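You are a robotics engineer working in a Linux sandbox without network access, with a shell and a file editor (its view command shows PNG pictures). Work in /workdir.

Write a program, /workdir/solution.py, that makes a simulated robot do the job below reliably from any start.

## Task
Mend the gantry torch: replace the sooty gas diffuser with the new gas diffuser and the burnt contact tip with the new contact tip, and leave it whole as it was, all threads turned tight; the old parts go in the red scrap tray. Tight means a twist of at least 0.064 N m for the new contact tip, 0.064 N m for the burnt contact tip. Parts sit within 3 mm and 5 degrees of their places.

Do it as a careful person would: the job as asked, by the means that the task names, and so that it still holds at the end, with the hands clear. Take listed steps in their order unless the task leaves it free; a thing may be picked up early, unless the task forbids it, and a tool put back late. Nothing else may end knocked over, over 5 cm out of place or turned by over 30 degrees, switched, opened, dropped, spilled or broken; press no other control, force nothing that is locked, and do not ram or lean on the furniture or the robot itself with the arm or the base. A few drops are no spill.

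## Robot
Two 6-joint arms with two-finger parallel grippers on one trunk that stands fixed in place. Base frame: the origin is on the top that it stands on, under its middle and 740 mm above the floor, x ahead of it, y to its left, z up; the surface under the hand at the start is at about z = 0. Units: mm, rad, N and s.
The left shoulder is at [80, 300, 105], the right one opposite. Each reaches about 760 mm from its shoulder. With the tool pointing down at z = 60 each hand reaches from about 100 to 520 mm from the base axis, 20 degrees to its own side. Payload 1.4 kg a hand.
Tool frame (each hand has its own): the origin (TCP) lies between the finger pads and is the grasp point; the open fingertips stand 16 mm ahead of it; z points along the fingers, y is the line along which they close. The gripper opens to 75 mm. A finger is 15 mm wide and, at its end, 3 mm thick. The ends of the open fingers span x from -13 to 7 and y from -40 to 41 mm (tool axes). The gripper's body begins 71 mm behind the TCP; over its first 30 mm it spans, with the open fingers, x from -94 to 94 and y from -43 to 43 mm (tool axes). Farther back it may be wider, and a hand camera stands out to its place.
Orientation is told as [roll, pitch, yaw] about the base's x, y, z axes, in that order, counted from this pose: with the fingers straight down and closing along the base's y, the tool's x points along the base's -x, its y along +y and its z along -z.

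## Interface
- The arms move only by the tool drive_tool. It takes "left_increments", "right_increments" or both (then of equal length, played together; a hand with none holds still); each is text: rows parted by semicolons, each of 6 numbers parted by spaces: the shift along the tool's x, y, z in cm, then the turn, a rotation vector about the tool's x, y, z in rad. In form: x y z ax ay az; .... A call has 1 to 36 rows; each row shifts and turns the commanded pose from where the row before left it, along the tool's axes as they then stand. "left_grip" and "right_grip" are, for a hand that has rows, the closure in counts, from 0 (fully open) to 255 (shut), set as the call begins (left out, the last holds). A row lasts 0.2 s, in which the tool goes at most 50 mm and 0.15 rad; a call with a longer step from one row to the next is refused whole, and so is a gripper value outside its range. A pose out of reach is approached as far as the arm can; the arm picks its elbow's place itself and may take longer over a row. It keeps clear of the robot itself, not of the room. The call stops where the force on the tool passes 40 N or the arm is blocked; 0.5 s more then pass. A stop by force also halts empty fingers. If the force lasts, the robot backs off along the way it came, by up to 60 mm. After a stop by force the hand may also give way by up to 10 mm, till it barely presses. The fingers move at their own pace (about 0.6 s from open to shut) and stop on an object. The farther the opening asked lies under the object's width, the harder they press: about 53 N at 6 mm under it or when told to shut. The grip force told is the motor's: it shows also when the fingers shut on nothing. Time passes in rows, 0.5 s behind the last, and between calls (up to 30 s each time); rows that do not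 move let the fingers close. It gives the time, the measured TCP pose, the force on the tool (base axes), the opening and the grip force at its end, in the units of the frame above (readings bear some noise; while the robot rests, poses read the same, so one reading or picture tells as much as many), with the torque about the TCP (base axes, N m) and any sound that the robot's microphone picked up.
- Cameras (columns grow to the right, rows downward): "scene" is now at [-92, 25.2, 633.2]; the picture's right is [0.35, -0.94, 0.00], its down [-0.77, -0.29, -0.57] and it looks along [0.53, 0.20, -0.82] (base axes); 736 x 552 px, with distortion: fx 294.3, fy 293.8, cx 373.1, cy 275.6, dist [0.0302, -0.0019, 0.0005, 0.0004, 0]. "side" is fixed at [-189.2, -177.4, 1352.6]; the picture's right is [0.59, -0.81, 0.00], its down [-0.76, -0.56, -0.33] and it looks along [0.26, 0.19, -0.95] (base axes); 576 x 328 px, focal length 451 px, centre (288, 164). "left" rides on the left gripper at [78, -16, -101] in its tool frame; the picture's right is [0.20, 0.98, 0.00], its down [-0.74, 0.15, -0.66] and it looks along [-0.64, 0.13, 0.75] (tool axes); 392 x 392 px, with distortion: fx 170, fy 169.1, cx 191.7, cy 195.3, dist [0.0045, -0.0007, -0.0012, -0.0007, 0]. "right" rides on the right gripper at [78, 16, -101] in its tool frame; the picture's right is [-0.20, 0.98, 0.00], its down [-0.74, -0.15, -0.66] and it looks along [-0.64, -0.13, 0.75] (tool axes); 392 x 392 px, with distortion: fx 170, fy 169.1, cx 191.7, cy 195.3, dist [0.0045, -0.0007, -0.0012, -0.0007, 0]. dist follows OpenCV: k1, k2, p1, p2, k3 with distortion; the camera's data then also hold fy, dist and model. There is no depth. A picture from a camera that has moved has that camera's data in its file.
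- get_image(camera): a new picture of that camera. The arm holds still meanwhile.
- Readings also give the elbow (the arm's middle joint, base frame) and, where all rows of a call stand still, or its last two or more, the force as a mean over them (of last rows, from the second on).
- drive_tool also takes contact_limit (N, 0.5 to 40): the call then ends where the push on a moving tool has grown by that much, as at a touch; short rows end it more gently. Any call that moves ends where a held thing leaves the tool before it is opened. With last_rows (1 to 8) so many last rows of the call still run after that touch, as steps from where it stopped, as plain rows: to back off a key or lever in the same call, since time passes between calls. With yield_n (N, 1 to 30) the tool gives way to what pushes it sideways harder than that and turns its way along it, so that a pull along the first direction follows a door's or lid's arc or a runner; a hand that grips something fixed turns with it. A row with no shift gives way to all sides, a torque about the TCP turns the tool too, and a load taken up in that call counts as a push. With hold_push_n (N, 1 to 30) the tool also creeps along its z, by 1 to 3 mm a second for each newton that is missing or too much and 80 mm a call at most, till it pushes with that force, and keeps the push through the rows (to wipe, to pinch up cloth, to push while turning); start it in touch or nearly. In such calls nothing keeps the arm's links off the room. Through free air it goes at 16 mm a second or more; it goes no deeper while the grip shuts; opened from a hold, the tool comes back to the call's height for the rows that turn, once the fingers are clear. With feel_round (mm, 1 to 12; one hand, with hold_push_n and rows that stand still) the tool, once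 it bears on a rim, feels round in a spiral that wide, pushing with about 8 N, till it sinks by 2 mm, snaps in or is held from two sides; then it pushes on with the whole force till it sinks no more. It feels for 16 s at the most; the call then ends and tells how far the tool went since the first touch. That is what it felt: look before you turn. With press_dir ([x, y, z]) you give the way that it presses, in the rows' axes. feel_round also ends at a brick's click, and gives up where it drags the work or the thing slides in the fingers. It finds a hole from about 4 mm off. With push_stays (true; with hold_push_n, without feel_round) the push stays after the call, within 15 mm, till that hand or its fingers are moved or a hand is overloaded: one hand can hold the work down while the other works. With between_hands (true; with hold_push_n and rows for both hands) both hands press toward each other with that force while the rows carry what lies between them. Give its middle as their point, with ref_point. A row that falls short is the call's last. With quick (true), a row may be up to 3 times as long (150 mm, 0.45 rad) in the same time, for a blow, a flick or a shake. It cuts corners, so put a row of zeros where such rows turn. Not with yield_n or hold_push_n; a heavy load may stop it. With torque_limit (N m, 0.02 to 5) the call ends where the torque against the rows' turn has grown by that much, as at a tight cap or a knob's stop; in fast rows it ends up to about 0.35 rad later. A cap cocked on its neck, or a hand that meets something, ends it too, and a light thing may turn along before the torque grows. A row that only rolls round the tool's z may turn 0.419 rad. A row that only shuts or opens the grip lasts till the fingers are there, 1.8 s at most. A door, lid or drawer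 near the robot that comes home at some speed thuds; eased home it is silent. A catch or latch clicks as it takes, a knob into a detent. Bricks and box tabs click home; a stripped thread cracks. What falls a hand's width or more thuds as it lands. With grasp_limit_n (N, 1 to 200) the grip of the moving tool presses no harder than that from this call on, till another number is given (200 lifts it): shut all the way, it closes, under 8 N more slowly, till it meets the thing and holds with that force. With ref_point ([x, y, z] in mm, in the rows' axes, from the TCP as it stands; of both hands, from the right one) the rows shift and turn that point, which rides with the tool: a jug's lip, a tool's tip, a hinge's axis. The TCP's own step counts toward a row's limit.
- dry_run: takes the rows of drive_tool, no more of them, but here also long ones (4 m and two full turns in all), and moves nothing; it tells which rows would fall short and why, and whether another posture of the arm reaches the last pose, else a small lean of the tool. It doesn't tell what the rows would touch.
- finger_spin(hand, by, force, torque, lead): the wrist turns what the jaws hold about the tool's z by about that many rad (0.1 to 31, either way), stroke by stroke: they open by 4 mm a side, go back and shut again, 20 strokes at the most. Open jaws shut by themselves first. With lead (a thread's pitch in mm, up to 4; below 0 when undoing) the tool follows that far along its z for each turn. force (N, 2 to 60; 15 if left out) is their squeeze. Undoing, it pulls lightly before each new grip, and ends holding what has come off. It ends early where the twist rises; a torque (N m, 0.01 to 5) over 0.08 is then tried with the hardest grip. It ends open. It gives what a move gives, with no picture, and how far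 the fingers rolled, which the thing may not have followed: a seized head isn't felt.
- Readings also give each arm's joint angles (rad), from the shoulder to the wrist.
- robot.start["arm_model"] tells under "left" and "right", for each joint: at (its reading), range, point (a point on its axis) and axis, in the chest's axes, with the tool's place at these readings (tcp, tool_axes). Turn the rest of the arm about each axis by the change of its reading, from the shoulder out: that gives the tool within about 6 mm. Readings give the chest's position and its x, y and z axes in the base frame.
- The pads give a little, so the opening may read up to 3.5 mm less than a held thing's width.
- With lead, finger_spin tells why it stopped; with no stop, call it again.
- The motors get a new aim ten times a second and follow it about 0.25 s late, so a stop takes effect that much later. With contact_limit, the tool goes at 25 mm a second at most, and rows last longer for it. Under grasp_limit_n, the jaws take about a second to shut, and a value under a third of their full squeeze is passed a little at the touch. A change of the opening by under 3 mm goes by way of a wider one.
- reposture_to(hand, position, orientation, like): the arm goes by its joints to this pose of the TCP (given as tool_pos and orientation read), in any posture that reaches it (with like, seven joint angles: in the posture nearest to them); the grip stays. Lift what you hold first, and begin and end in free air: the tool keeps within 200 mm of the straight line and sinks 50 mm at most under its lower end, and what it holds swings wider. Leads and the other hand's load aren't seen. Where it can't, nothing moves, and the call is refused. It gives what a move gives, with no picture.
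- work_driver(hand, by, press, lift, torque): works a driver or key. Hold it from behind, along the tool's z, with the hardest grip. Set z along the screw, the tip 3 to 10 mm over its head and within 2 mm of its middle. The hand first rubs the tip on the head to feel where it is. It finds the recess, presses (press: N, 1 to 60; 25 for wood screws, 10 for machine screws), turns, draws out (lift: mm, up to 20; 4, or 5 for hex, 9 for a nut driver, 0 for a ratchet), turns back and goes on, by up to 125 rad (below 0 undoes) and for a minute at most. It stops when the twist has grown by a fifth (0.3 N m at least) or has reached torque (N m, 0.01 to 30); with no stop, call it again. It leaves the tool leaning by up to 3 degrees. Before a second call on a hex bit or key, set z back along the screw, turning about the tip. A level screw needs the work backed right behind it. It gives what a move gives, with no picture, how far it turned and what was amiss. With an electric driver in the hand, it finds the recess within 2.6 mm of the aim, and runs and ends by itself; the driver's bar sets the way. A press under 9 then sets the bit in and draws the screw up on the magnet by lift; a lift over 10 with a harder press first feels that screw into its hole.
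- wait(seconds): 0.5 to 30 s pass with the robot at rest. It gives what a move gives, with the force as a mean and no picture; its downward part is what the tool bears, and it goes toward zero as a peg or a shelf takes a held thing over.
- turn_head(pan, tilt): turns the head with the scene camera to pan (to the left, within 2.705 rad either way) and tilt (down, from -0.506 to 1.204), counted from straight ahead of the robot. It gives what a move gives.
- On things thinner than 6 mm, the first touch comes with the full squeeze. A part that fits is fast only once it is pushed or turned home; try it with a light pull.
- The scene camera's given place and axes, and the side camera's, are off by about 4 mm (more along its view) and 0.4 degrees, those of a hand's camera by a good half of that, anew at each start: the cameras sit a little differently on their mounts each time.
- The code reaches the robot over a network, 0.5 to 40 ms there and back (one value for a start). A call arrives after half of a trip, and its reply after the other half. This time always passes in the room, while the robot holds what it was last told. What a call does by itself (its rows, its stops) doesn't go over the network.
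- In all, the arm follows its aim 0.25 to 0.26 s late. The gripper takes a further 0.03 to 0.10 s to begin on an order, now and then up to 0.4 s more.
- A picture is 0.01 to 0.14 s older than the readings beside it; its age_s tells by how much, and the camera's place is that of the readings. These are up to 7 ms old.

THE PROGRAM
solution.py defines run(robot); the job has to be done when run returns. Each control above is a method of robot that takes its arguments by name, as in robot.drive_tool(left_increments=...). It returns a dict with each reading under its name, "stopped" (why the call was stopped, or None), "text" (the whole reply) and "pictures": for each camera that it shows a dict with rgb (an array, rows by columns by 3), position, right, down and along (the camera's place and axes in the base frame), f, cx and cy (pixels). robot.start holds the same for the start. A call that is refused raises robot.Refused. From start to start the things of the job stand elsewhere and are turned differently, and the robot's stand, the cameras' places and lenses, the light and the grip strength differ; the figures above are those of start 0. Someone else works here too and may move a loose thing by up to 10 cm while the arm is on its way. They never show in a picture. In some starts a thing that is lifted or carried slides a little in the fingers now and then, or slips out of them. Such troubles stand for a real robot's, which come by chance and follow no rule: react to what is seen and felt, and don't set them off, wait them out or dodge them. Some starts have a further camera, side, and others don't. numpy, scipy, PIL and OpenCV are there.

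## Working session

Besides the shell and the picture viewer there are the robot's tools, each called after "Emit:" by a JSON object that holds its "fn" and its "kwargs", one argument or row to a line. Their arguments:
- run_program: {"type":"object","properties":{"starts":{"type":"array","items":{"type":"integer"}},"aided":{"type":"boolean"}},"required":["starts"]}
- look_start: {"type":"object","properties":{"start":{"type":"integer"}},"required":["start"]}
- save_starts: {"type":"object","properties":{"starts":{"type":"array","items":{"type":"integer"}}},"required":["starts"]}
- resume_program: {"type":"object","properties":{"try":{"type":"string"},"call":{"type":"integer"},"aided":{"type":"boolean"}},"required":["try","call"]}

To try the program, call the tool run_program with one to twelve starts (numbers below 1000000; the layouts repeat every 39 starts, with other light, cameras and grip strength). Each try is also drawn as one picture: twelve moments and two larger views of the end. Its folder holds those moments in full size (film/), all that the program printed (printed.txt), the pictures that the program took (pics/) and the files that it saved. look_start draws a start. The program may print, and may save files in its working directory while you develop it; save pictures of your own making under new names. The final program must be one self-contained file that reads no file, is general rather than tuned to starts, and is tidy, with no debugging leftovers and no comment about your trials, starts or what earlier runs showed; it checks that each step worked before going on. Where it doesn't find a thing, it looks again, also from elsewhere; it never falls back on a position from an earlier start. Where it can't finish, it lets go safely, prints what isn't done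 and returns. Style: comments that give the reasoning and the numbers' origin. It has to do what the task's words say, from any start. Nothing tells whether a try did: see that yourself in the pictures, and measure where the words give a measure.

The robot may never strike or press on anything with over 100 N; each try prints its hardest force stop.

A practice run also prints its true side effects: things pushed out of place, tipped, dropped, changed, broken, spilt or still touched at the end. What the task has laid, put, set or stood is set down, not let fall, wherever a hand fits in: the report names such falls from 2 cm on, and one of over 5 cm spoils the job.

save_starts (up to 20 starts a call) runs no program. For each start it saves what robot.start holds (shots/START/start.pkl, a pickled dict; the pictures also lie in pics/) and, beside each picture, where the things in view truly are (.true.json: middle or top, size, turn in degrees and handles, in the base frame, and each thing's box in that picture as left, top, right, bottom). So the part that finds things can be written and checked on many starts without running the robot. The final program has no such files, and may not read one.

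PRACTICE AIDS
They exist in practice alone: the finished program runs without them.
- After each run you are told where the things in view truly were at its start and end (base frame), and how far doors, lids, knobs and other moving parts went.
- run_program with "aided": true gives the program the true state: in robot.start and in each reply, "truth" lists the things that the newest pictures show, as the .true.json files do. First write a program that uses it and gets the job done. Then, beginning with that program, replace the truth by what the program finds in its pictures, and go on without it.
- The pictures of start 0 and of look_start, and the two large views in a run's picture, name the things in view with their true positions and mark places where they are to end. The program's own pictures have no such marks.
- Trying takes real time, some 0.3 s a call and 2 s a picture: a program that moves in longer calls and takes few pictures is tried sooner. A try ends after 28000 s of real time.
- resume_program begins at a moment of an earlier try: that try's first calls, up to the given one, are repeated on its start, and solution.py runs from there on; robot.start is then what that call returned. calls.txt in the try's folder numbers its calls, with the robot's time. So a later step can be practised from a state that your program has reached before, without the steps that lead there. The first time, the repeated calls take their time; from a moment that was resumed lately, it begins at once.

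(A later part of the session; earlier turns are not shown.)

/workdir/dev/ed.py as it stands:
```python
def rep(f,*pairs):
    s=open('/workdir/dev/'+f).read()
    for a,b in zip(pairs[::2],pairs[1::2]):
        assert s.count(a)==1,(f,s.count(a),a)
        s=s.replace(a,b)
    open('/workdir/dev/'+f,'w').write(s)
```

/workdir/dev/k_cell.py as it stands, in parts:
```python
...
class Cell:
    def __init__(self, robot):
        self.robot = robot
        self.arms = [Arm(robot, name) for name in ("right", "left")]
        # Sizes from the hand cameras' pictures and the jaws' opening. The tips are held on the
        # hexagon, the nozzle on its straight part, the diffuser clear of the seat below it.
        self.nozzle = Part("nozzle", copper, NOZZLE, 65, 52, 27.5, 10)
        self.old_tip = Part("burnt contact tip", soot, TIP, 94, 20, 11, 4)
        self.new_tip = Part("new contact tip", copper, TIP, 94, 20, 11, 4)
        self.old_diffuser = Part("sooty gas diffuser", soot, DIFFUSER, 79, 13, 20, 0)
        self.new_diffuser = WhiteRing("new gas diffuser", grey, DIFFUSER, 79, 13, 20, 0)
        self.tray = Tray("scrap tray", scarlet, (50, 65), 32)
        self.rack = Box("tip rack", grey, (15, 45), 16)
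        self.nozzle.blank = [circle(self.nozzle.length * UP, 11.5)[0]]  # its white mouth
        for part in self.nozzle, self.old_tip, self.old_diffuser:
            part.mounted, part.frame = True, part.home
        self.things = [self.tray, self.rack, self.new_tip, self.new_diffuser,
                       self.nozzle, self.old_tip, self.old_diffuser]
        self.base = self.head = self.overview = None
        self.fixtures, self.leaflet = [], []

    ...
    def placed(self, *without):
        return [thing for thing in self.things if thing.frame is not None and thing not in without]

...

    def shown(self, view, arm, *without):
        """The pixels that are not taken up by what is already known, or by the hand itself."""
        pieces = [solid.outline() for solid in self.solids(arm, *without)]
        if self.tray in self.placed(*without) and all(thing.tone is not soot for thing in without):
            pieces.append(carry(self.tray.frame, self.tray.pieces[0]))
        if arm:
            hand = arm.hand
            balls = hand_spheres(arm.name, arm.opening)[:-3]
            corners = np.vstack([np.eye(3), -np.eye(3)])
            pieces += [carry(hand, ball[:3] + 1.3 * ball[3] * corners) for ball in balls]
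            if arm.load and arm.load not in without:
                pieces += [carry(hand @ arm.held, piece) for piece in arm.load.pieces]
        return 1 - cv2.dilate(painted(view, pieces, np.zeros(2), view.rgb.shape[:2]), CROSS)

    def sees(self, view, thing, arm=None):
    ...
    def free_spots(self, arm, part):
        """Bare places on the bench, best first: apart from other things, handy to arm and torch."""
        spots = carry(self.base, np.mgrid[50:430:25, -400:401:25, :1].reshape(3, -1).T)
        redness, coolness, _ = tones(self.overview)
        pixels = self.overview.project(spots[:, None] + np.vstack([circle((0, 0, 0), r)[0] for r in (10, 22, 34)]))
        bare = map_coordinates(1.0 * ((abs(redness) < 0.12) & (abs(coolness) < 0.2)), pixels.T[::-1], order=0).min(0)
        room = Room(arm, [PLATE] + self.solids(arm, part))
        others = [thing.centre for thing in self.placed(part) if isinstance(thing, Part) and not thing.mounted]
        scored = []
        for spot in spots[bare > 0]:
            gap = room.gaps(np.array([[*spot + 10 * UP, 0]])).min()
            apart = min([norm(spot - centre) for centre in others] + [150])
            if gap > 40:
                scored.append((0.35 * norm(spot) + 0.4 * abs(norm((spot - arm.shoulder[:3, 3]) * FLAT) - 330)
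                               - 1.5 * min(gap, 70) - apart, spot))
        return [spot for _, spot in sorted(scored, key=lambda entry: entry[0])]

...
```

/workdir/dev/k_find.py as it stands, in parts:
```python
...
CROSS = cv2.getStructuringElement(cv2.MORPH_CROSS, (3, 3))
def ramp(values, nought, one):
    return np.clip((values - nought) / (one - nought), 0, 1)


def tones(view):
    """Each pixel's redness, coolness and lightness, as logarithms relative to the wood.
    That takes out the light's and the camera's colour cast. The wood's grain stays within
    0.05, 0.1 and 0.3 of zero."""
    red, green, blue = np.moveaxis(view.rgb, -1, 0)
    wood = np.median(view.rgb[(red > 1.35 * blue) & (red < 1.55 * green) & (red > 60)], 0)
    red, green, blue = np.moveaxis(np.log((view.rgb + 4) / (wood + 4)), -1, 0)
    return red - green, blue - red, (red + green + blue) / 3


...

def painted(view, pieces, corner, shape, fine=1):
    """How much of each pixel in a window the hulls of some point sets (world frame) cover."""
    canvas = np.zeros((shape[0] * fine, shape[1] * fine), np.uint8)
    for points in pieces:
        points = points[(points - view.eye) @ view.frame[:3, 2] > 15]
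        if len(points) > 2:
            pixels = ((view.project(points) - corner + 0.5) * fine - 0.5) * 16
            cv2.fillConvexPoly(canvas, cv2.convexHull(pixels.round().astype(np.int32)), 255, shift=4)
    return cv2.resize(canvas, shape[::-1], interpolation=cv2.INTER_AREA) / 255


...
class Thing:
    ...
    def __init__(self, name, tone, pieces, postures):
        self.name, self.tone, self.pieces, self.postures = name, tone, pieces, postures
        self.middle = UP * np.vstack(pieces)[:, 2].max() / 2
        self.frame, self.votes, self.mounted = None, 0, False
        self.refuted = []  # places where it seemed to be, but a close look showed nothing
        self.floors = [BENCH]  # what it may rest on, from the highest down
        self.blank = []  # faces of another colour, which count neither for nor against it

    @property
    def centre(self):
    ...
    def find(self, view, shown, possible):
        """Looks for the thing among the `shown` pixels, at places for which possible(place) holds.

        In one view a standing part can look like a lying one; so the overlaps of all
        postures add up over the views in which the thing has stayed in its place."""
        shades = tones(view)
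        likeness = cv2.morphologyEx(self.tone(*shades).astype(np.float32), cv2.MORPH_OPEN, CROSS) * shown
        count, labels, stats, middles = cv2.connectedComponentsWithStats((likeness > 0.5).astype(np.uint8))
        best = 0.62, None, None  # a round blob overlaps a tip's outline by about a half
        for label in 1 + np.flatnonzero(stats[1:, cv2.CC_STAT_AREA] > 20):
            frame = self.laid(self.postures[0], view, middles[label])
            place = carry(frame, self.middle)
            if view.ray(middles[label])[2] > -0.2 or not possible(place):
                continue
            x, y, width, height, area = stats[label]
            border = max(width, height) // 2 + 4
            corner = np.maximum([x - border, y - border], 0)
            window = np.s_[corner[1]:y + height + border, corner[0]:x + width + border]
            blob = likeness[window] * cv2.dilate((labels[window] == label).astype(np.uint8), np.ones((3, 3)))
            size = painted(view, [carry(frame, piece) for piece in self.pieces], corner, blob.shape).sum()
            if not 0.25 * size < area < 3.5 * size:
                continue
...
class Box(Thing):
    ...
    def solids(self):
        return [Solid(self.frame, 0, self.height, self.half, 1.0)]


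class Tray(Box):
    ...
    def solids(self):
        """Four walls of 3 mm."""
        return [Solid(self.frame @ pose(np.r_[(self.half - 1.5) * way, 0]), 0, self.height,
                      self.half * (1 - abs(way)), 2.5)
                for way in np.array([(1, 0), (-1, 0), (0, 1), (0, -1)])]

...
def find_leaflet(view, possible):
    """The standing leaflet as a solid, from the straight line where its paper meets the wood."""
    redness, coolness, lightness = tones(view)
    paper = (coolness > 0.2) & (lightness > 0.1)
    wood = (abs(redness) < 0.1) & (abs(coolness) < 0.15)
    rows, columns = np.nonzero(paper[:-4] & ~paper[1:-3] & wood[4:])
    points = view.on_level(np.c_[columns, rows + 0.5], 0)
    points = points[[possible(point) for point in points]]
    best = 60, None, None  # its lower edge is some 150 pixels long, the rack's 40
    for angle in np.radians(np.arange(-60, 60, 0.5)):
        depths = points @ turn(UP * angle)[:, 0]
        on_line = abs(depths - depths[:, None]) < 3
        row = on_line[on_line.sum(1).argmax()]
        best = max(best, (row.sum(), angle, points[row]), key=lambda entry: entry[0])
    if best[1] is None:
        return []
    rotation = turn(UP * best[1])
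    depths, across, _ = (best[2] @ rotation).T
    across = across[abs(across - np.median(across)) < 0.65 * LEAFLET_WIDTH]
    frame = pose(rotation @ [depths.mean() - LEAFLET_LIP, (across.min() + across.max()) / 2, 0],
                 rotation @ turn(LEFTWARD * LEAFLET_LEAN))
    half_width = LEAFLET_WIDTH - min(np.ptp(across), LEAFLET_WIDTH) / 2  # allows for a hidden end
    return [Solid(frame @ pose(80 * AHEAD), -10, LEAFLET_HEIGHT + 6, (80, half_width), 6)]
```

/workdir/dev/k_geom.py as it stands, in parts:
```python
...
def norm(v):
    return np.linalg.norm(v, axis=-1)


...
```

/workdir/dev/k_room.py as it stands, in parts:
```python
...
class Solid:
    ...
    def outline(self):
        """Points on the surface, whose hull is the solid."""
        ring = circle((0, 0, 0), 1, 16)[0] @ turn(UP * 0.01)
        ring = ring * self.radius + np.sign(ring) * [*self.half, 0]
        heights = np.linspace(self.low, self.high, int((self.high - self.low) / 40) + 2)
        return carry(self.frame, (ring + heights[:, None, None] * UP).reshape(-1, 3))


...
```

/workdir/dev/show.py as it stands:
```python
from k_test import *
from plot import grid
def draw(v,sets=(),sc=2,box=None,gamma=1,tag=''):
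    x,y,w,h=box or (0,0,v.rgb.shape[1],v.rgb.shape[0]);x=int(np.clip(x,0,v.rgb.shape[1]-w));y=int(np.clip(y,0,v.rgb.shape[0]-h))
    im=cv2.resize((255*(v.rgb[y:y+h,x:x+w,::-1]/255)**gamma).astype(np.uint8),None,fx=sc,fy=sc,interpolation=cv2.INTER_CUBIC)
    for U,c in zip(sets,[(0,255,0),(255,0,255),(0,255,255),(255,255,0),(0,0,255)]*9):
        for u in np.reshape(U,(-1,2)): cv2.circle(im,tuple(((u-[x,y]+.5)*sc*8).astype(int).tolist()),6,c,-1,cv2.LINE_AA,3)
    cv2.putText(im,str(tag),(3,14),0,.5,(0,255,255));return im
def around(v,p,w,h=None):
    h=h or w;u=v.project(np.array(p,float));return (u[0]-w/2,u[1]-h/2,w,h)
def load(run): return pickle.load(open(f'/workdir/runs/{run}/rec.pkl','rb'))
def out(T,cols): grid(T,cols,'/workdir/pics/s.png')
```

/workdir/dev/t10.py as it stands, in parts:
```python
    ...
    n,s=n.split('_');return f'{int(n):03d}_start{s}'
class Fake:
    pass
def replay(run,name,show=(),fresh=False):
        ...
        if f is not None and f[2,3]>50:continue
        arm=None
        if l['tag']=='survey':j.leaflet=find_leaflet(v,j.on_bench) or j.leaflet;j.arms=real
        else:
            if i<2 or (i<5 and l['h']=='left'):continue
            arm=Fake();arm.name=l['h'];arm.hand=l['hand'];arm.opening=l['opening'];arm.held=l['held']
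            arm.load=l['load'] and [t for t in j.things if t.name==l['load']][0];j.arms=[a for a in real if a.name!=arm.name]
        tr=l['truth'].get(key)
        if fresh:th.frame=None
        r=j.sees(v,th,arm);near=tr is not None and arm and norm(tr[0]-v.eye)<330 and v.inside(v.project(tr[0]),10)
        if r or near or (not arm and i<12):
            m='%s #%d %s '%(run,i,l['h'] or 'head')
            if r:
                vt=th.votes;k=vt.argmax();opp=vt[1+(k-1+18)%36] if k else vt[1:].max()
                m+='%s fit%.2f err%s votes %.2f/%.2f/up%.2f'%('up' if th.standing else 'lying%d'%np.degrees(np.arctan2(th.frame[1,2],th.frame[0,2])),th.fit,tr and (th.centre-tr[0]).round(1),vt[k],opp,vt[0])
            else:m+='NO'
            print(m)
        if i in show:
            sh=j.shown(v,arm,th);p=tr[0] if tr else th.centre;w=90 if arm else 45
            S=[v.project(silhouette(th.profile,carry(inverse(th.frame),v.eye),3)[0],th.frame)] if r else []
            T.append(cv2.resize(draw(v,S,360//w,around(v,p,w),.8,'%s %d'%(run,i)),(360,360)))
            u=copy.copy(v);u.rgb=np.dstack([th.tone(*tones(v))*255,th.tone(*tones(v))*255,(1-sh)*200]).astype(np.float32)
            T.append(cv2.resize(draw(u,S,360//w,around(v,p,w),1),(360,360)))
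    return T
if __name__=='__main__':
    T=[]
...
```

View /workdir/pics/s.png

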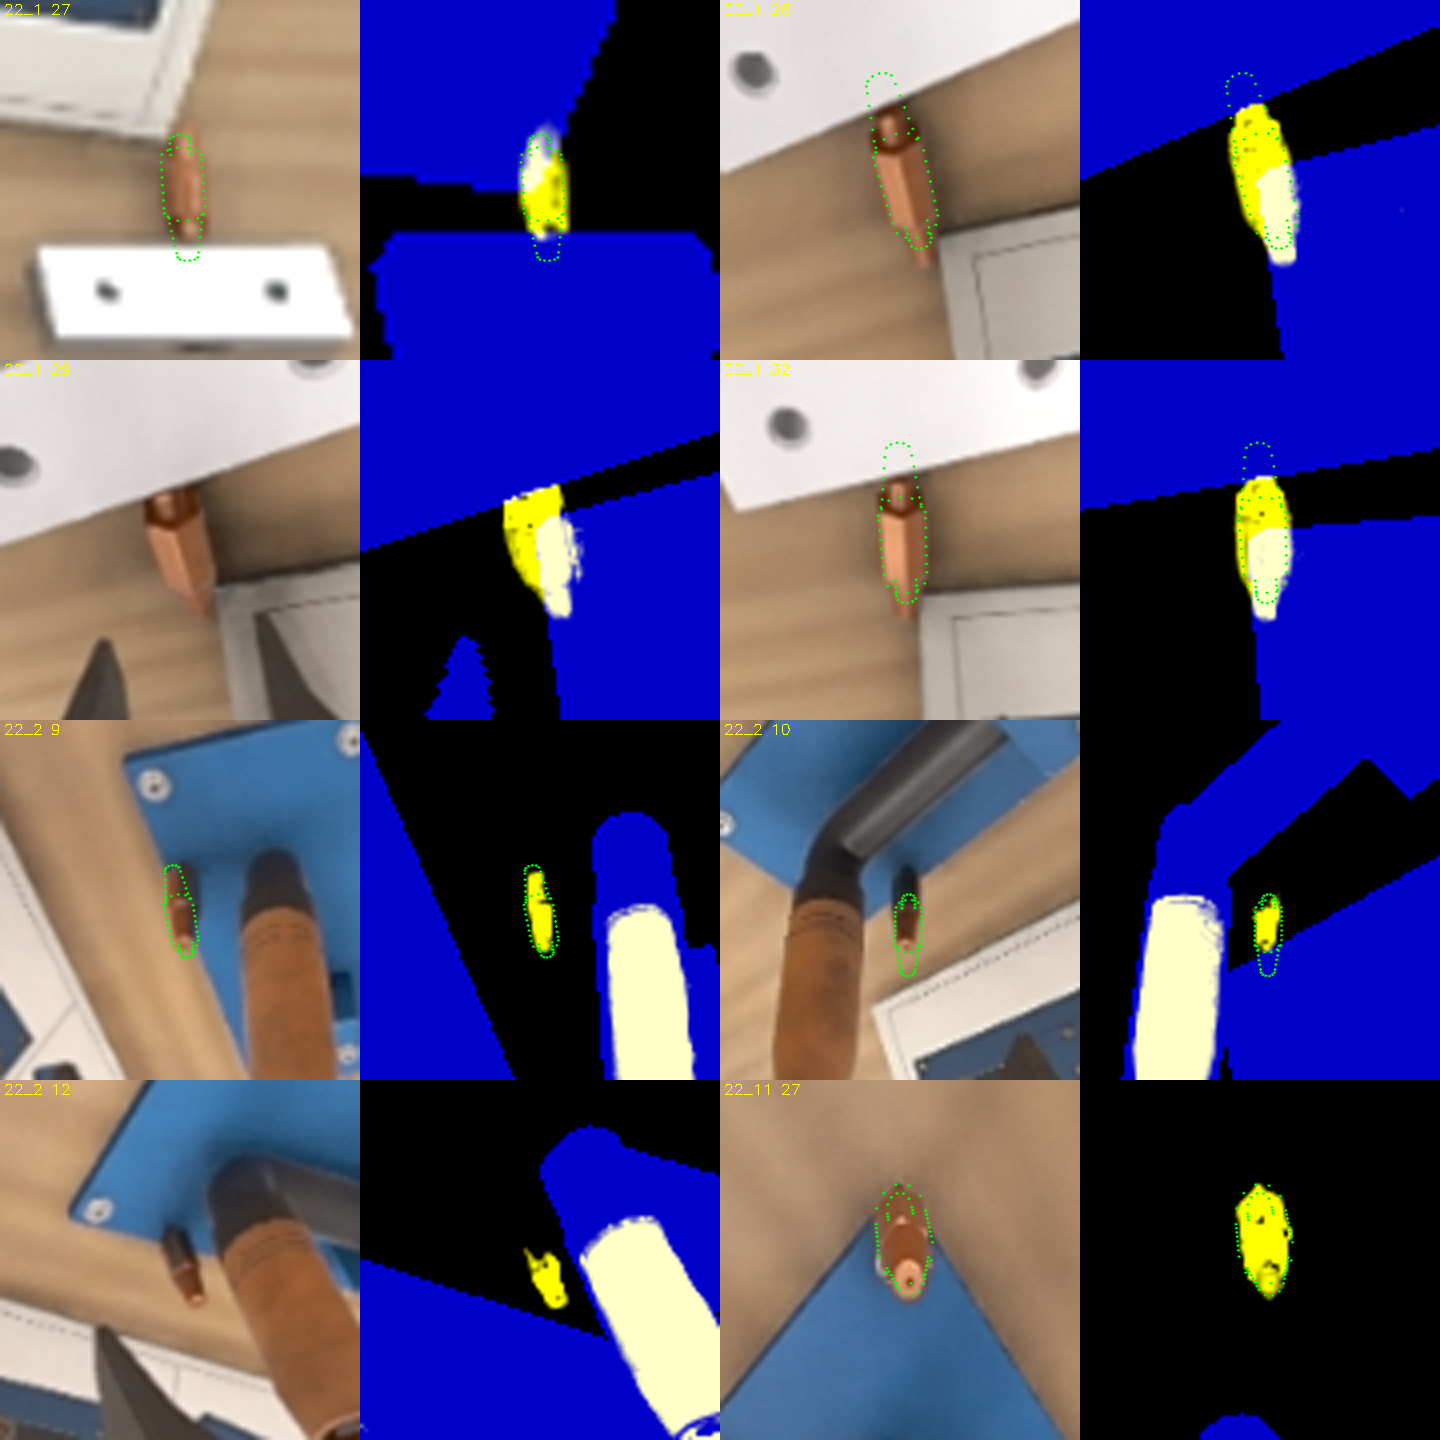

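```bash
cd /workdir/dev; cat > e.py <<'E'
from ed import rep
rep('k_find.py',
'''def painted(view''','''def wood(redness, coolness, lightness):
    return (abs(redness) < 0.12) & (abs(coolness) < 0.2)


def mirrored_blue(redness, coolness, lightness):
    """Bright copper is nearly black where it mirrors the plate; shadows on wood stay above -0.6."""
    return ramp(lightness, -0.6, -0.9) * ramp(coolness, 1.2, 0.9) * ramp(redness, 0.85, 0.7)


def painted(view''',
'''        self.blank = []  # faces of another colour, which count neither for nor against it
''','''        self.blank = []  # faces of another colour, which count neither for nor against it
        self.second_tone = tone  # what up to three quarters of it may look like instead
''',
'''        likeness = cv2.morphologyEx(self.tone(*shades).astype(np.float32), cv2.MORPH_OPEN, CROSS) * shown
''','''        own = self.tone(*shades)
        likeness = np.maximum(own, self.second_tone(*shades)).astype(np.float32)
        likeness = cv2.morphologyEx(likeness, cv2.MORPH_OPEN, CROSS) * shown
''',
'''            if view.ray(middles[label])[2] > -0.2 or not possible(place):
''','''            if view.ray(middles[label])[2] > -0.2 or not possible(place) or own[labels == label].mean() < 0.25:
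''',
'''    redness, coolness, lightness = tones(view)
    paper = (coolness > 0.2) & (lightness > 0.1)
    wood = (abs(redness) < 0.1) & (abs(coolness) < 0.15)
    rows, columns = np.nonzero(paper[:-4] & ~paper[1:-3] & wood[4:])
''','''    redness, coolness, lightness = tones(view)
    paper = (coolness > 0.2) & (lightness > 0.1)
    bench = (abs(redness) < 0.1) & (abs(coolness) < 0.15)
    rows, columns = np.nonzero(paper[:-4] & ~paper[1:-3] & bench[4:])
''',
'''    wood = np.median(view.rgb[(red > 1.35 * blue) & (red < 1.55 * green) & (red > 60)], 0)
    red, green, blue = np.moveaxis(np.log((view.rgb + 4) / (wood + 4)), -1, 0)''',
'''    usual = np.median(view.rgb[(red > 1.35 * blue) & (red < 1.55 * green) & (red > 60)], 0)
    red, green, blue = np.moveaxis(np.log((view.rgb + 4) / (usual + 4)), -1, 0)''')
rep('k_cell.py',
'''        self.nozzle.blank =''','''        self.new_tip.second_tone = mirrored_blue
        self.nozzle.blank =''',
'''    def shown(self, view, arm, *without):
        """The pixels that are not taken up by what is already known, or by the hand itself."""
        pieces = [solid.outline() for solid in self.solids(arm, *without)]
        if self.tray in self.placed(*without) and all(thing.tone is not soot for thing in without):
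''','''    def shown(self, view, arm, thing, *riders):
        """The pixels that are not taken up by what is already known, or by the hand itself."""
        def clear_of(pieces):
            return 1 - cv2.dilate(painted(view, pieces, np.zeros(2), view.rgb.shape[:2]), CROSS)

        without = thing, *riders
        pieces = [solid.outline() for solid in self.solids(arm, self.rack, *without) if solid not in self.leaflet]
        if self.tray in self.placed(*without) and thing.tone is not soot:
''',
'''        return 1 - cv2.dilate(painted(view, pieces, np.zeros(2), view.rgb.shape[:2]), CROSS)
''','''        shown = clear_of(pieces)
        # The leaflet and the rack are white all round. So they end where wood begins, or a dark
        # part that lies on it; the parts in the leaflet's drawings don't touch the wood.
        white = self.leaflet + (self.rack.solids() if self.rack in self.placed(thing) else [])
        outside = clear_of([solid.outline() for solid in white])
        shades = tones(view)
        bench = wood(*shades) | (thing.tone is not grey) & (thing.tone(*shades) > 0.2)
        bench = cv2.morphologyEx((bench & (shown > 0)).astype(np.uint8), cv2.MORPH_OPEN, np.ones((3, 3)))
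        labels = cv2.connectedComponents(bench)[1]
        return shown * np.maximum(outside, np.isin(labels, labels[(outside > 0) & (bench > 0)]))
''',
'''        redness, coolness, _ = tones(self.overview)
''','',
'''map_coordinates(1.0 * ((abs(redness) < 0.12) & (abs(coolness) < 0.2)), pixels''','''map_coordinates(1.0 * wood(*tones(self.overview)), pixels''')
E
python3 e.py; OMP_NUM_THREADS=1 python3 t10.py "new contact" 22_1:27,28,29,32 22_2:9,10,12 22_11:15 2>&1 | cut -c1-120 | awk 'NR<100'
```

```text
22_1 #0 head lying170 fit0.78 err[-4.6  1.  -0.5] votes 0.79/0.73/up0.55
22_1 #7 head lying170 fit0.88 err[-5.2  1.1 -0.5] votes 1.19/1.11/up0.84
22_1 #10 head lying170 fit0.85 err[-4.7  1.2 -0.5] votes 1.37/1.29/up0.98
22_1 #11 head lying170 fit0.85 err[-5.   1.2 -0.5] votes 1.46/1.38/up1.05
22_1 #17 head lying170 fit0.85 err[-4.6  1.1 -0.5] votes 1.52/1.43/up1.09
22_1 #21 head lying170 fit0.84 err[-4.   1.3 -0.5] votes 1.54/1.45/up1.12
22_1 #22 right lying170 fit0.72 err[-11.4   2.7  -0.5] votes 1.40/1.33/up1.10
22_1 #27 head lying170 fit0.84 err[-4.   1.2 -0.5] votes 1.47/1.39/up1.10
22_1 #28 right lying170 fit0.85 err[-3.4  0.7 -0.5] votes 1.51/1.40/up1.28
22_1 #29 right NO
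22_1 #30 head lying170 fit0.84 err[-4.4  1.2 -0.5] votes 1.53/1.43/up1.22
22_1 #31 right lying170 fit0.93 err[-8.2  1.9 -0.5] votes 1.53/1.48/up1.31
22_1 #32 right lying170 fit0.79 err[-3.8  0.7 -0.5] votes 1.49/1.40/up1.35
22_1 #33 head lying170 fit0.85 err[-4.   1.  -0.5] votes 1.53/1.44/up1.24
22_1 #38 right lying170 fit0.86 err[-3.2  0.3 -0.5] votes 1.56/1.50/up1.17
22_1 #42 right lying170 fit0.78 err[-3.   0.1 -0.5] votes 1.48/1.40/up1.28
22_1 #43 right lying170 fit0.82 err[-6.1 -1.2 -0.5] votes 1.47/1.38/up0.64
22_1 #46 head lying170 fit0.84 err[-4.2  1.3 -0.5] votes 1.52/1.43/up0.88
22_1 #51 right lying170 fit0.86 err[-3.5  0.4 -0.5] votes 1.55/1.50/up0.99
22_1 #55 right lying170 fit0.79 err[-4.4  0.4 -0.5] votes 1.48/1.40/up1.20
22_1 #56 right NO
22_1 #59 head lying170 fit0.85 err[-4.9  1.5 -0.5] votes 1.53/1.45/up1.16
22_1 #64 right lying170 fit0.88 err[-3.8  0.4 -0.5] votes 1.57/1.51/up1.12
22_1 #68 right lying170 fit0.74 err[-1.4 -0.3 -0.5] votes 1.47/1.39/up1.25
22_1 #69 right lying170 fit0.81 err[-3.4 -2.8 -0.5] votes 1.48/1.43/up1.29
22_1 #72 head lying170 fit0.84 err[-4.3  1.3 -0.5] votes 1.52/1.46/up1.21
22_1 #77 right lying170 fit0.85 err[-3.6  0.4 -0.5] votes 1.54/1.51/up1.15
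22_1 #81 right lying170 fit0.77 err[-3.5  0.4 -0.5] votes 1.47/1.39/up1.28
22_1 #82 right lying170 fit0.82 err[-5.2 -1.6 -0.5] votes 1.47/1.39/up0.64
22_2 #0 head NO
22_2 #2 right NO
22_2 #5 left lying90 fit0.70 err[  2.5 -22.  -17.5] votes 0.70/0.69/up0.57
22_2 #6 left NO
22_2 #7 head NO
22_2 #8 right NO
22_2 #9 right lying-100 fit0.68 err[  8.4  19.3 -17.5] votes 0.86/0.86/up0.85
22_2 #10 left up fit0.63 err[ 18.5 -16.6  -8.5] votes 0.95/0.77/up0.95
22_2 #11 left NO
22_2 #12 right NO
22_2 #14 right NO
22_2 #15 right NO
22_2 #18 left up fit0.65 err[ 1.1 -2.9 -0.5] votes 1.04/0.82/up1.04
22_2 #19 left up fit0.66 err[ 1.3 -2.9 -0.5] votes 1.10/0.96/up1.10
22_2 #20 left up fit0.66 err[ 1.3 -3.1 -0.5] votes 1.13/1.04/up1.13
22_2 #21 left up fit0.69 err[ 1.1 -3.  -0.5] votes 1.17/1.09/up1.17
22_2 #25 left up fit0.79 err[ 18.9 -12.9  -8.5] votes 1.21/0.87/up1.21
22_2 #31 left up fit0.72 err[ 16.9 -12.7  -8.5] votes 1.20/0.98/up1.20
22_2 #32 left up fit0.84 err[ 21.8 -15.3  -8.5] votes 1.18/1.03/up1.18
22_2 #33 left up fit0.69 err[ 17.  -11.6  -8.5] votes 1.16/1.08/up1.16
22_2 #35 left NO
22_2 #37 right NO
22_2 #38 right up fit0.64 err[ 3.7  3.8 -0.5] votes 1.15/0.92/up1.15
22_2 #39 left up fit0.64 err[ 19.  -17.7  -8.5] votes 1.12/0.93/up1.12
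22_2 #40 left NO
22_2 #41 right NO
22_2 #42 left NO
22_2 #44 right up fit0.67 err[21.9 14.4 -8.5] votes 1.13/0.93/up1.13
22_2 #45 left up fit0.63 err[ 8.   5.1 -0.5] votes 1.12/1.05/up1.12
22_2 #47 right lying29 fit0.77 err[ 31.2  20.4 -25.5] votes 1.20/1.11/up1.18
22_2 #48 left lying40 fit0.75 err[ 27.6  21.7 -25.5] votes 1.24/1.15/up1.16
22_2 #49 left up fit0.72 err[18.3 19.4 -8.5] votes 1.22/1.16/up1.22
22_2 #50 right NO
22_2 #52 right up fit0.71 err[21.8 14.7 -8.5] votes 1.23/1.18/up1.23
22_2 #53 right NO
22_2 #54 left NO
22_2 #55 left NO
22_2 #56 right lying50 fit0.77 err[ 28.1  33.5 -25.5] votes 1.28/1.23/up1.14
22_2 #65 right lying29 fit0.71 err[ 35.1  23.2 -25.5] votes 1.17/1.11/up1.13
22_2 #66 right lying80 fit0.62 err[ 11.3  28.7 -25.5] votes 0.62/0.58/up0.55
22_2 #67 left lying-40 fit0.63 err[ 33.8 -31.4 -25.5] votes 0.57/0.56/up0.53
22_2 #68 right lying-59 fit0.63 err[ 19.9 -21.8 -25.5] votes 0.64/0.61/up0.55
22_2 #69 right up fit0.70 err[ 3.7 -6.6 -0.5] votes 0.90/0.81/up0.90
22_2 #70 right NO
22_11 #0 head up fit0.67 err[-1.9 -0.7 -0.5] votes 0.67/0.41/up0.67
22_11 #2 right up fit0.96 err[-1.4  1.3 -0.5] votes 1.22/0.96/up1.22
22_11 #3 right up fit0.97 err[ 1.3 -1.3 -0.5] votes 1.50/1.08/up1.50
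22_11 #5 left up fit0.86 err[-0.3 -1.3 -0.5] votes 1.52/1.00/up1.52
22_11 #7 head up fit0.76 err[-1.8 -0.8 -0.5] votes 1.44/0.78/up1.44
22_11 #9 right up fit0.95 err[-1.2  1.8 -0.5] votes 1.59/1.04/up1.59
22_11 #10 head up fit0.77 err[-2.  -0.8 -0.5] votes 1.48/0.78/up1.48
22_11 #11 head up fit0.76 err[-1.9 -0.7 -0.5] votes 1.42/0.76/up1.42
22_11 #12 left up fit0.77 err[-0.6 -0.5 -0.5] votes 1.40/0.99/up1.40
22_11 #13 left up fit0.85 err[-0.8 -1.3 -0.5] votes 1.47/1.34/up1.47
22_11 #14 left up fit0.87 err[-1.4 -2.  -0.5] votes 1.53/1.51/up1.53
22_11 #15 left lying-120 fit0.90 err[-14.4 -24.2 -25.5] votes 1.58/1.57/up1.49
22_11 #18 head up fit0.75 err[-1.9 -0.7 -0.5] votes 1.42/1.08/up1.42
22_11 #19 left up fit0.83 err[ 1.1 -8.5 -8.5] votes 1.46/0.98/up1.46
22_11 #22 head up fit0.76 err[-1.9 -0.8 -0.5] votes 1.42/0.76/up1.42
22_11 #23 right up fit0.90 err[-0.6 -0.3 -0.5] votes 1.53/1.04/up1.53
22_11 #24 right up fit0.80 err[-0.2  0.1 -0.5] votes 1.32/1.07/up1.32
22_11 #25 right up fit0.87 err[-0.4 -0.3 -0.5] votes 1.45/0.80/up1.45
22_11 #26 right up fit0.94 err[-0.1 -0.1 -0.5] votes 1.59/0.84/up1.59
22_11 #27 right up fit0.88 err[-0.3 -0.2 -0.5] votes 1.60/0.81/up1.60
22_11 #28 head up fit0.76 err[-1.9 -0.8 -0.5] votes 1.48/0.74/up1.48
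22_11 #29 left up fit0.92 err[-0.4 -2.5 -0.5] votes 1.57/1.09/up1.57
22_11 #30 left up fit0.97 err[-0.6 -2.5 -0.5] votes 1.67/1.34/up1.67Traceback (most recent call last):
  File "/workdir/dev/e.py", line 38, in <module>
    rep('k_cell.py',
    ~~~^^^^^^^^^^^^^
    '''        self.nozzle.blank =''','''        self.new_tip.second_tone = mirrored_blue
    ^^^^^^^^^^^^^^^^^^^^^^^^^^^^^^^^^^^^^^^^^^^^^^^^^^^^^^^^^^^^^^^^^^^^^^^^^^^^^^^^^^^^^
    ...<27 lines>...
    ''','',
    ^^^^^^^
    '''map_coordinates(1.0 * ((abs(redness) < 0.12) & (abs(coolness) < 0.2)), pixels''','''map_coordinates(1.0 * wood(*tones(self.overview)), pixels''')
    ^^^^^^^^^^^^^^^^^^^^^^^^^^^^^^^^^^^^^^^^^^^^^^^^^^^^^^^^^^^^^^^^^^^^^^^^^^^^^^^^^^^^^^^^^^^^^^^^^^^^^^^^^^^^^^^^^^^^^^^^^^^^^^^^^^^^^^^^^^^^^^^^^^^^
  File "/workdir/dev/ed.py", line 4, in rep
    assert s.count(a)==1,(f,s.count(a),a)
           ^^^^^^^^^^^^^
AssertionError: ('k_cell.py', 2, '        return 1 - cv2.dilate(painted(view, pieces, np.zeros(2), view.rgb.shape[:2]), CROSS)\n')
```

View /workdir/pics/s.png

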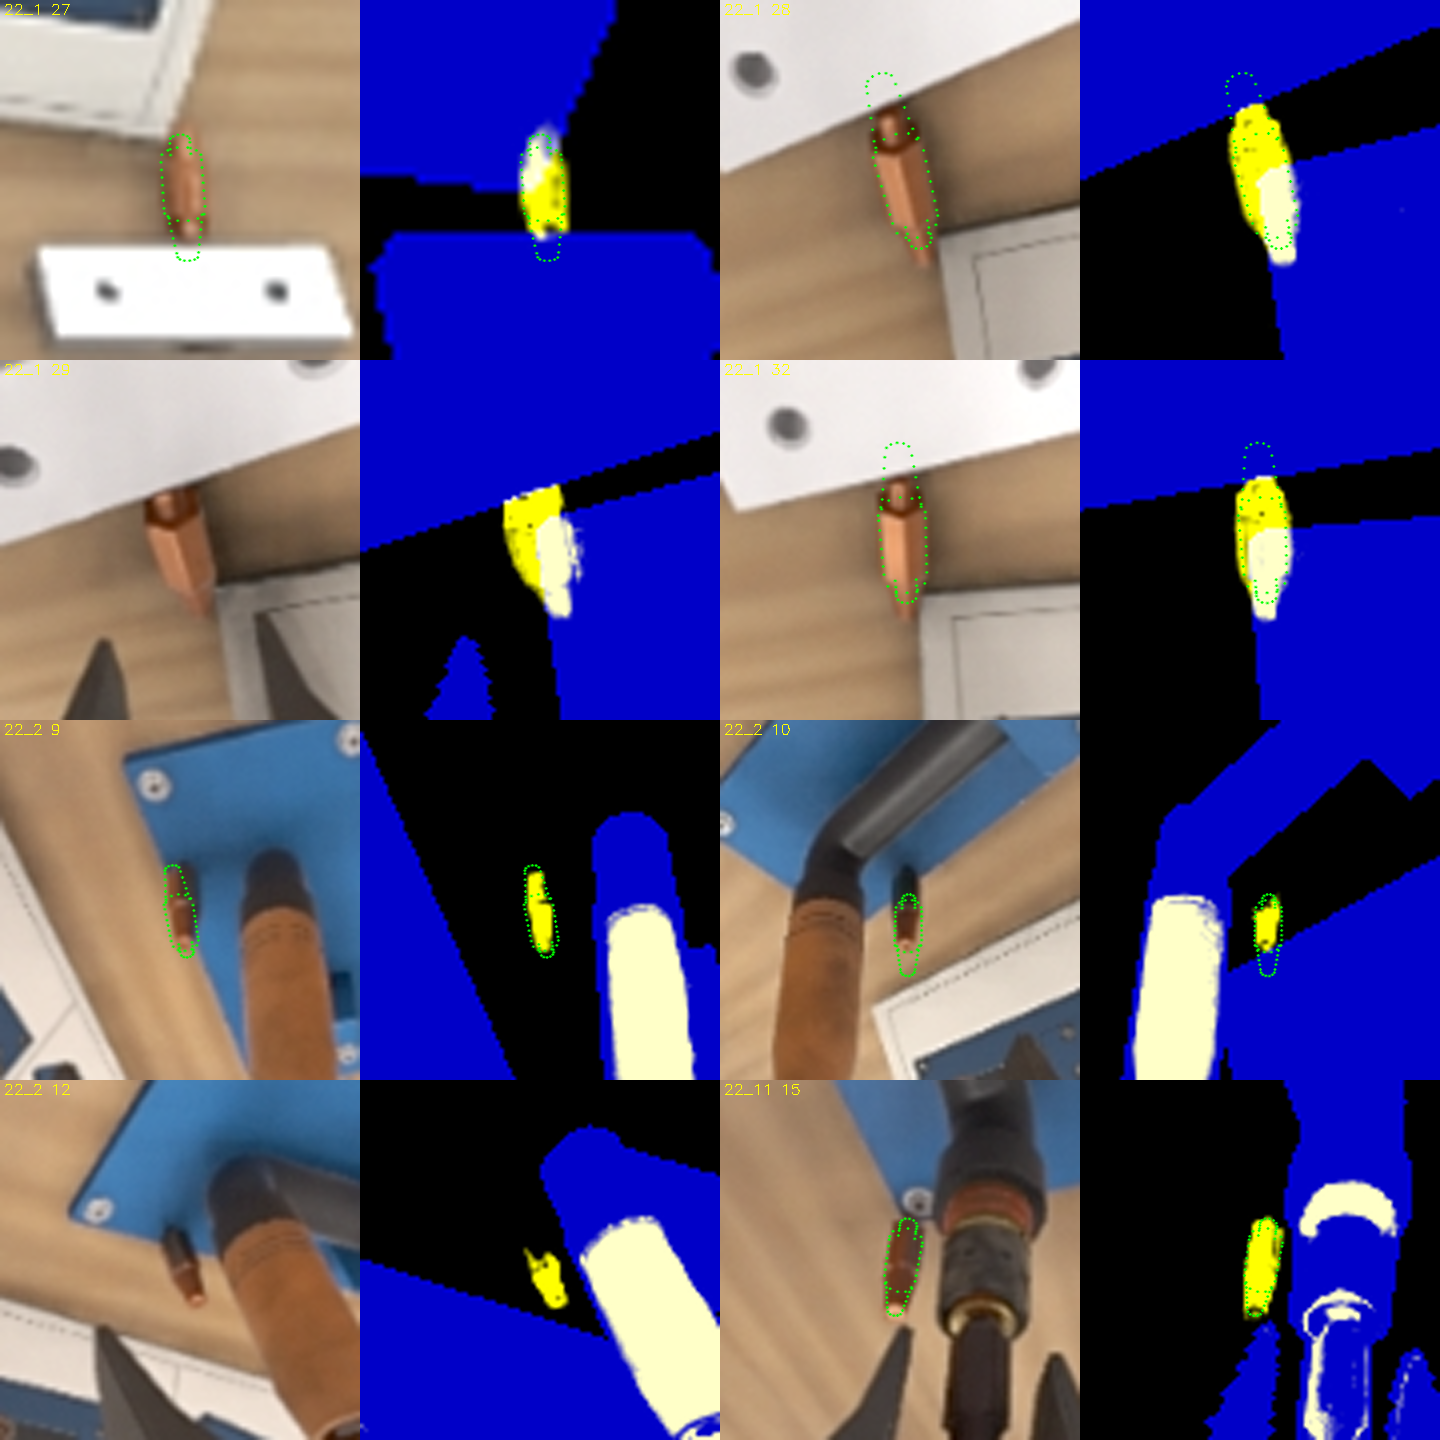

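```bash
cd /workdir/dev; python3 - <<'E'
s=open('e.py').read()
s="from ed import rep\n"+s[s.index("rep('k_cell.py'"):]
s=s.replace("""'''        return 1 - cv2.dilate(painted(view, pieces, np.zeros(2), view.rgb.shape[:2]), CROSS)
''','''        shown""","""'''load.pieces]
        return 1 - cv2.dilate(painted(view, pieces, np.zeros(2), view.rgb.shape[:2]), CROSS)
''','''load.pieces]
        shown""")
open('e.py','w').write(s)
s=open('t10.py').read()
s=s.replace("            print(m)\n","            if not r or tr is None or norm(th.centre-tr[0])>3 or '-v' in OPT:print(m)\n            else:good.append(th.fit)\n").replace("T=[]\n    real","T=[];good=[]\n    real").replace("    return T\n","    print(run,'good',len(good),np.round(np.percentile(good or [0],[0,50]),2));return T\n").replace("class Fake","OPT=[a for a in sys.argv if a[0]=='-'];sys.argv=[a for a in sys.argv if a[0]!='-']\nclass Fake").replace("if fresh:","if '-f' in OPT:")
s=s.replace("u.rgb=np.dstack([th.tone(*tones(v))*255,th.tone(*tones(v))*255,","u.rgb=np.dstack([th.tone(*tones(v))*255,np.maximum(th.tone(*tones(v)),th.second_tone(*tones(v)))*255,")
open('t10.py','w').write(s)
E
python3 e.py; OMP_NUM_THREADS=1 python3 t10.py "new contact" 22_1:27,28,29,32 22_2:9,10,12 22_11:15 2>&1 | cut -c1-120 | awk 'NR<100'
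```

```text
22_1 #0 head lying170 fit0.78 err[-3.3  0.7 -0.5] votes 0.76/0.75/up0.47
22_1 #7 head lying170 fit0.86 err[-3.7  0.8 -0.5] votes 1.14/1.12/up0.70
22_1 #10 head lying170 fit0.84 err[-4.5  1.1 -0.5] votes 1.32/1.28/up0.84
22_1 #11 head lying170 fit0.84 err[-3.8  0.9 -0.5] votes 1.41/1.37/up0.89
22_1 #17 head lying170 fit0.85 err[-3.2  0.7 -0.5] votes 1.45/1.44/up0.93
22_1 #21 head lying170 fit0.83 err[-4.3  1.3 -0.5] votes 1.47/1.44/up0.96
22_1 #22 right lying170 fit0.72 err[-11.1   2.6  -0.5] votes 1.36/1.31/up0.99
22_1 #27 head lying170 fit0.82 err[-3.5  0.8 -0.5] votes 1.41/1.38/up0.97
22_1 #28 right lying170 fit0.72 err[ 2.4  2.  -0.5] votes 1.35/1.34/up1.16
22_1 #29 right NO
22_1 #30 head lying170 fit0.84 err[-3.6  0.8 -0.5] votes 1.41/1.41/up1.06
22_1 #32 right lying-10 fit0.71 err[ 6.   1.4 -0.5] votes 1.40/1.39/up1.26
22_1 #33 head lying170 fit0.84 err[-4.2  1.  -0.5] votes 1.44/1.42/up1.12
22_1 #43 right lying-10 fit0.94 err[ 2.7 -2.7 -0.5] votes 1.68/1.55/up1.33
22_1 #60 right lying-10 fit0.83 err[-5.9  1.6 -0.5] votes 1.32/1.27/up1.02
22_1 #69 right lying-10 fit0.94 err[ 2.8 -3.9 -0.5] votes 1.65/1.54/up1.34
22_1 #73 right lying-10 fit0.84 err[-3.5  1.3 -0.5] votes 1.33/1.30/up1.07
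22_1 #82 right lying-10 fit0.93 err[ 2.  -2.9 -0.5] votes 1.64/1.53/up1.31
22_1 good 14 [0.8 0.9]
22_2 #0 head NO
22_2 #2 right NO
22_2 #5 left lying90 fit0.86 err[  1.8 -19.7 -17.5] votes 0.98/0.95/up0.93
22_2 #6 left NO
22_2 #7 head NO
22_2 #10 left up fit0.81 err[ 2.6 -1.6 -0.5] votes 1.40/1.02/up1.40
22_2 #11 left NO
22_2 #12 right up fit0.85 err[ 2.7  2.9 -0.5] votes 1.47/1.12/up1.47
22_2 #15 right NO
22_2 #25 left up fit0.85 err[ 3.1 -1.8 -0.5] votes 1.57/0.99/up1.57
22_2 #31 left up fit0.85 err[ 2.8 -2.  -0.5] votes 1.55/1.24/up1.55
22_2 #32 left up fit0.92 err[ 2.8 -2.2 -0.5] votes 1.62/1.43/up1.62
22_2 #33 left up fit0.84 err[ 2.6 -1.8 -0.5] votes 1.57/1.40/up1.57
22_2 #40 left NO
22_2 #41 right up fit0.87 err[ 2.7  2.9 -0.5] votes 1.55/1.12/up1.55
22_2 #52 right NO
22_2 #55 left NO
22_2 #56 right up fit0.85 err[ 3.   3.  -0.5] votes 1.51/1.16/up1.51
22_2 #70 right NO
22_2 good 26 [0.68 0.86]
22_11 #15 left lying-120 fit0.94 err[-13.6 -23.4 -25.5] votes 1.61/1.61/up1.58
22_11 good 22 [0.68 0.88]
```

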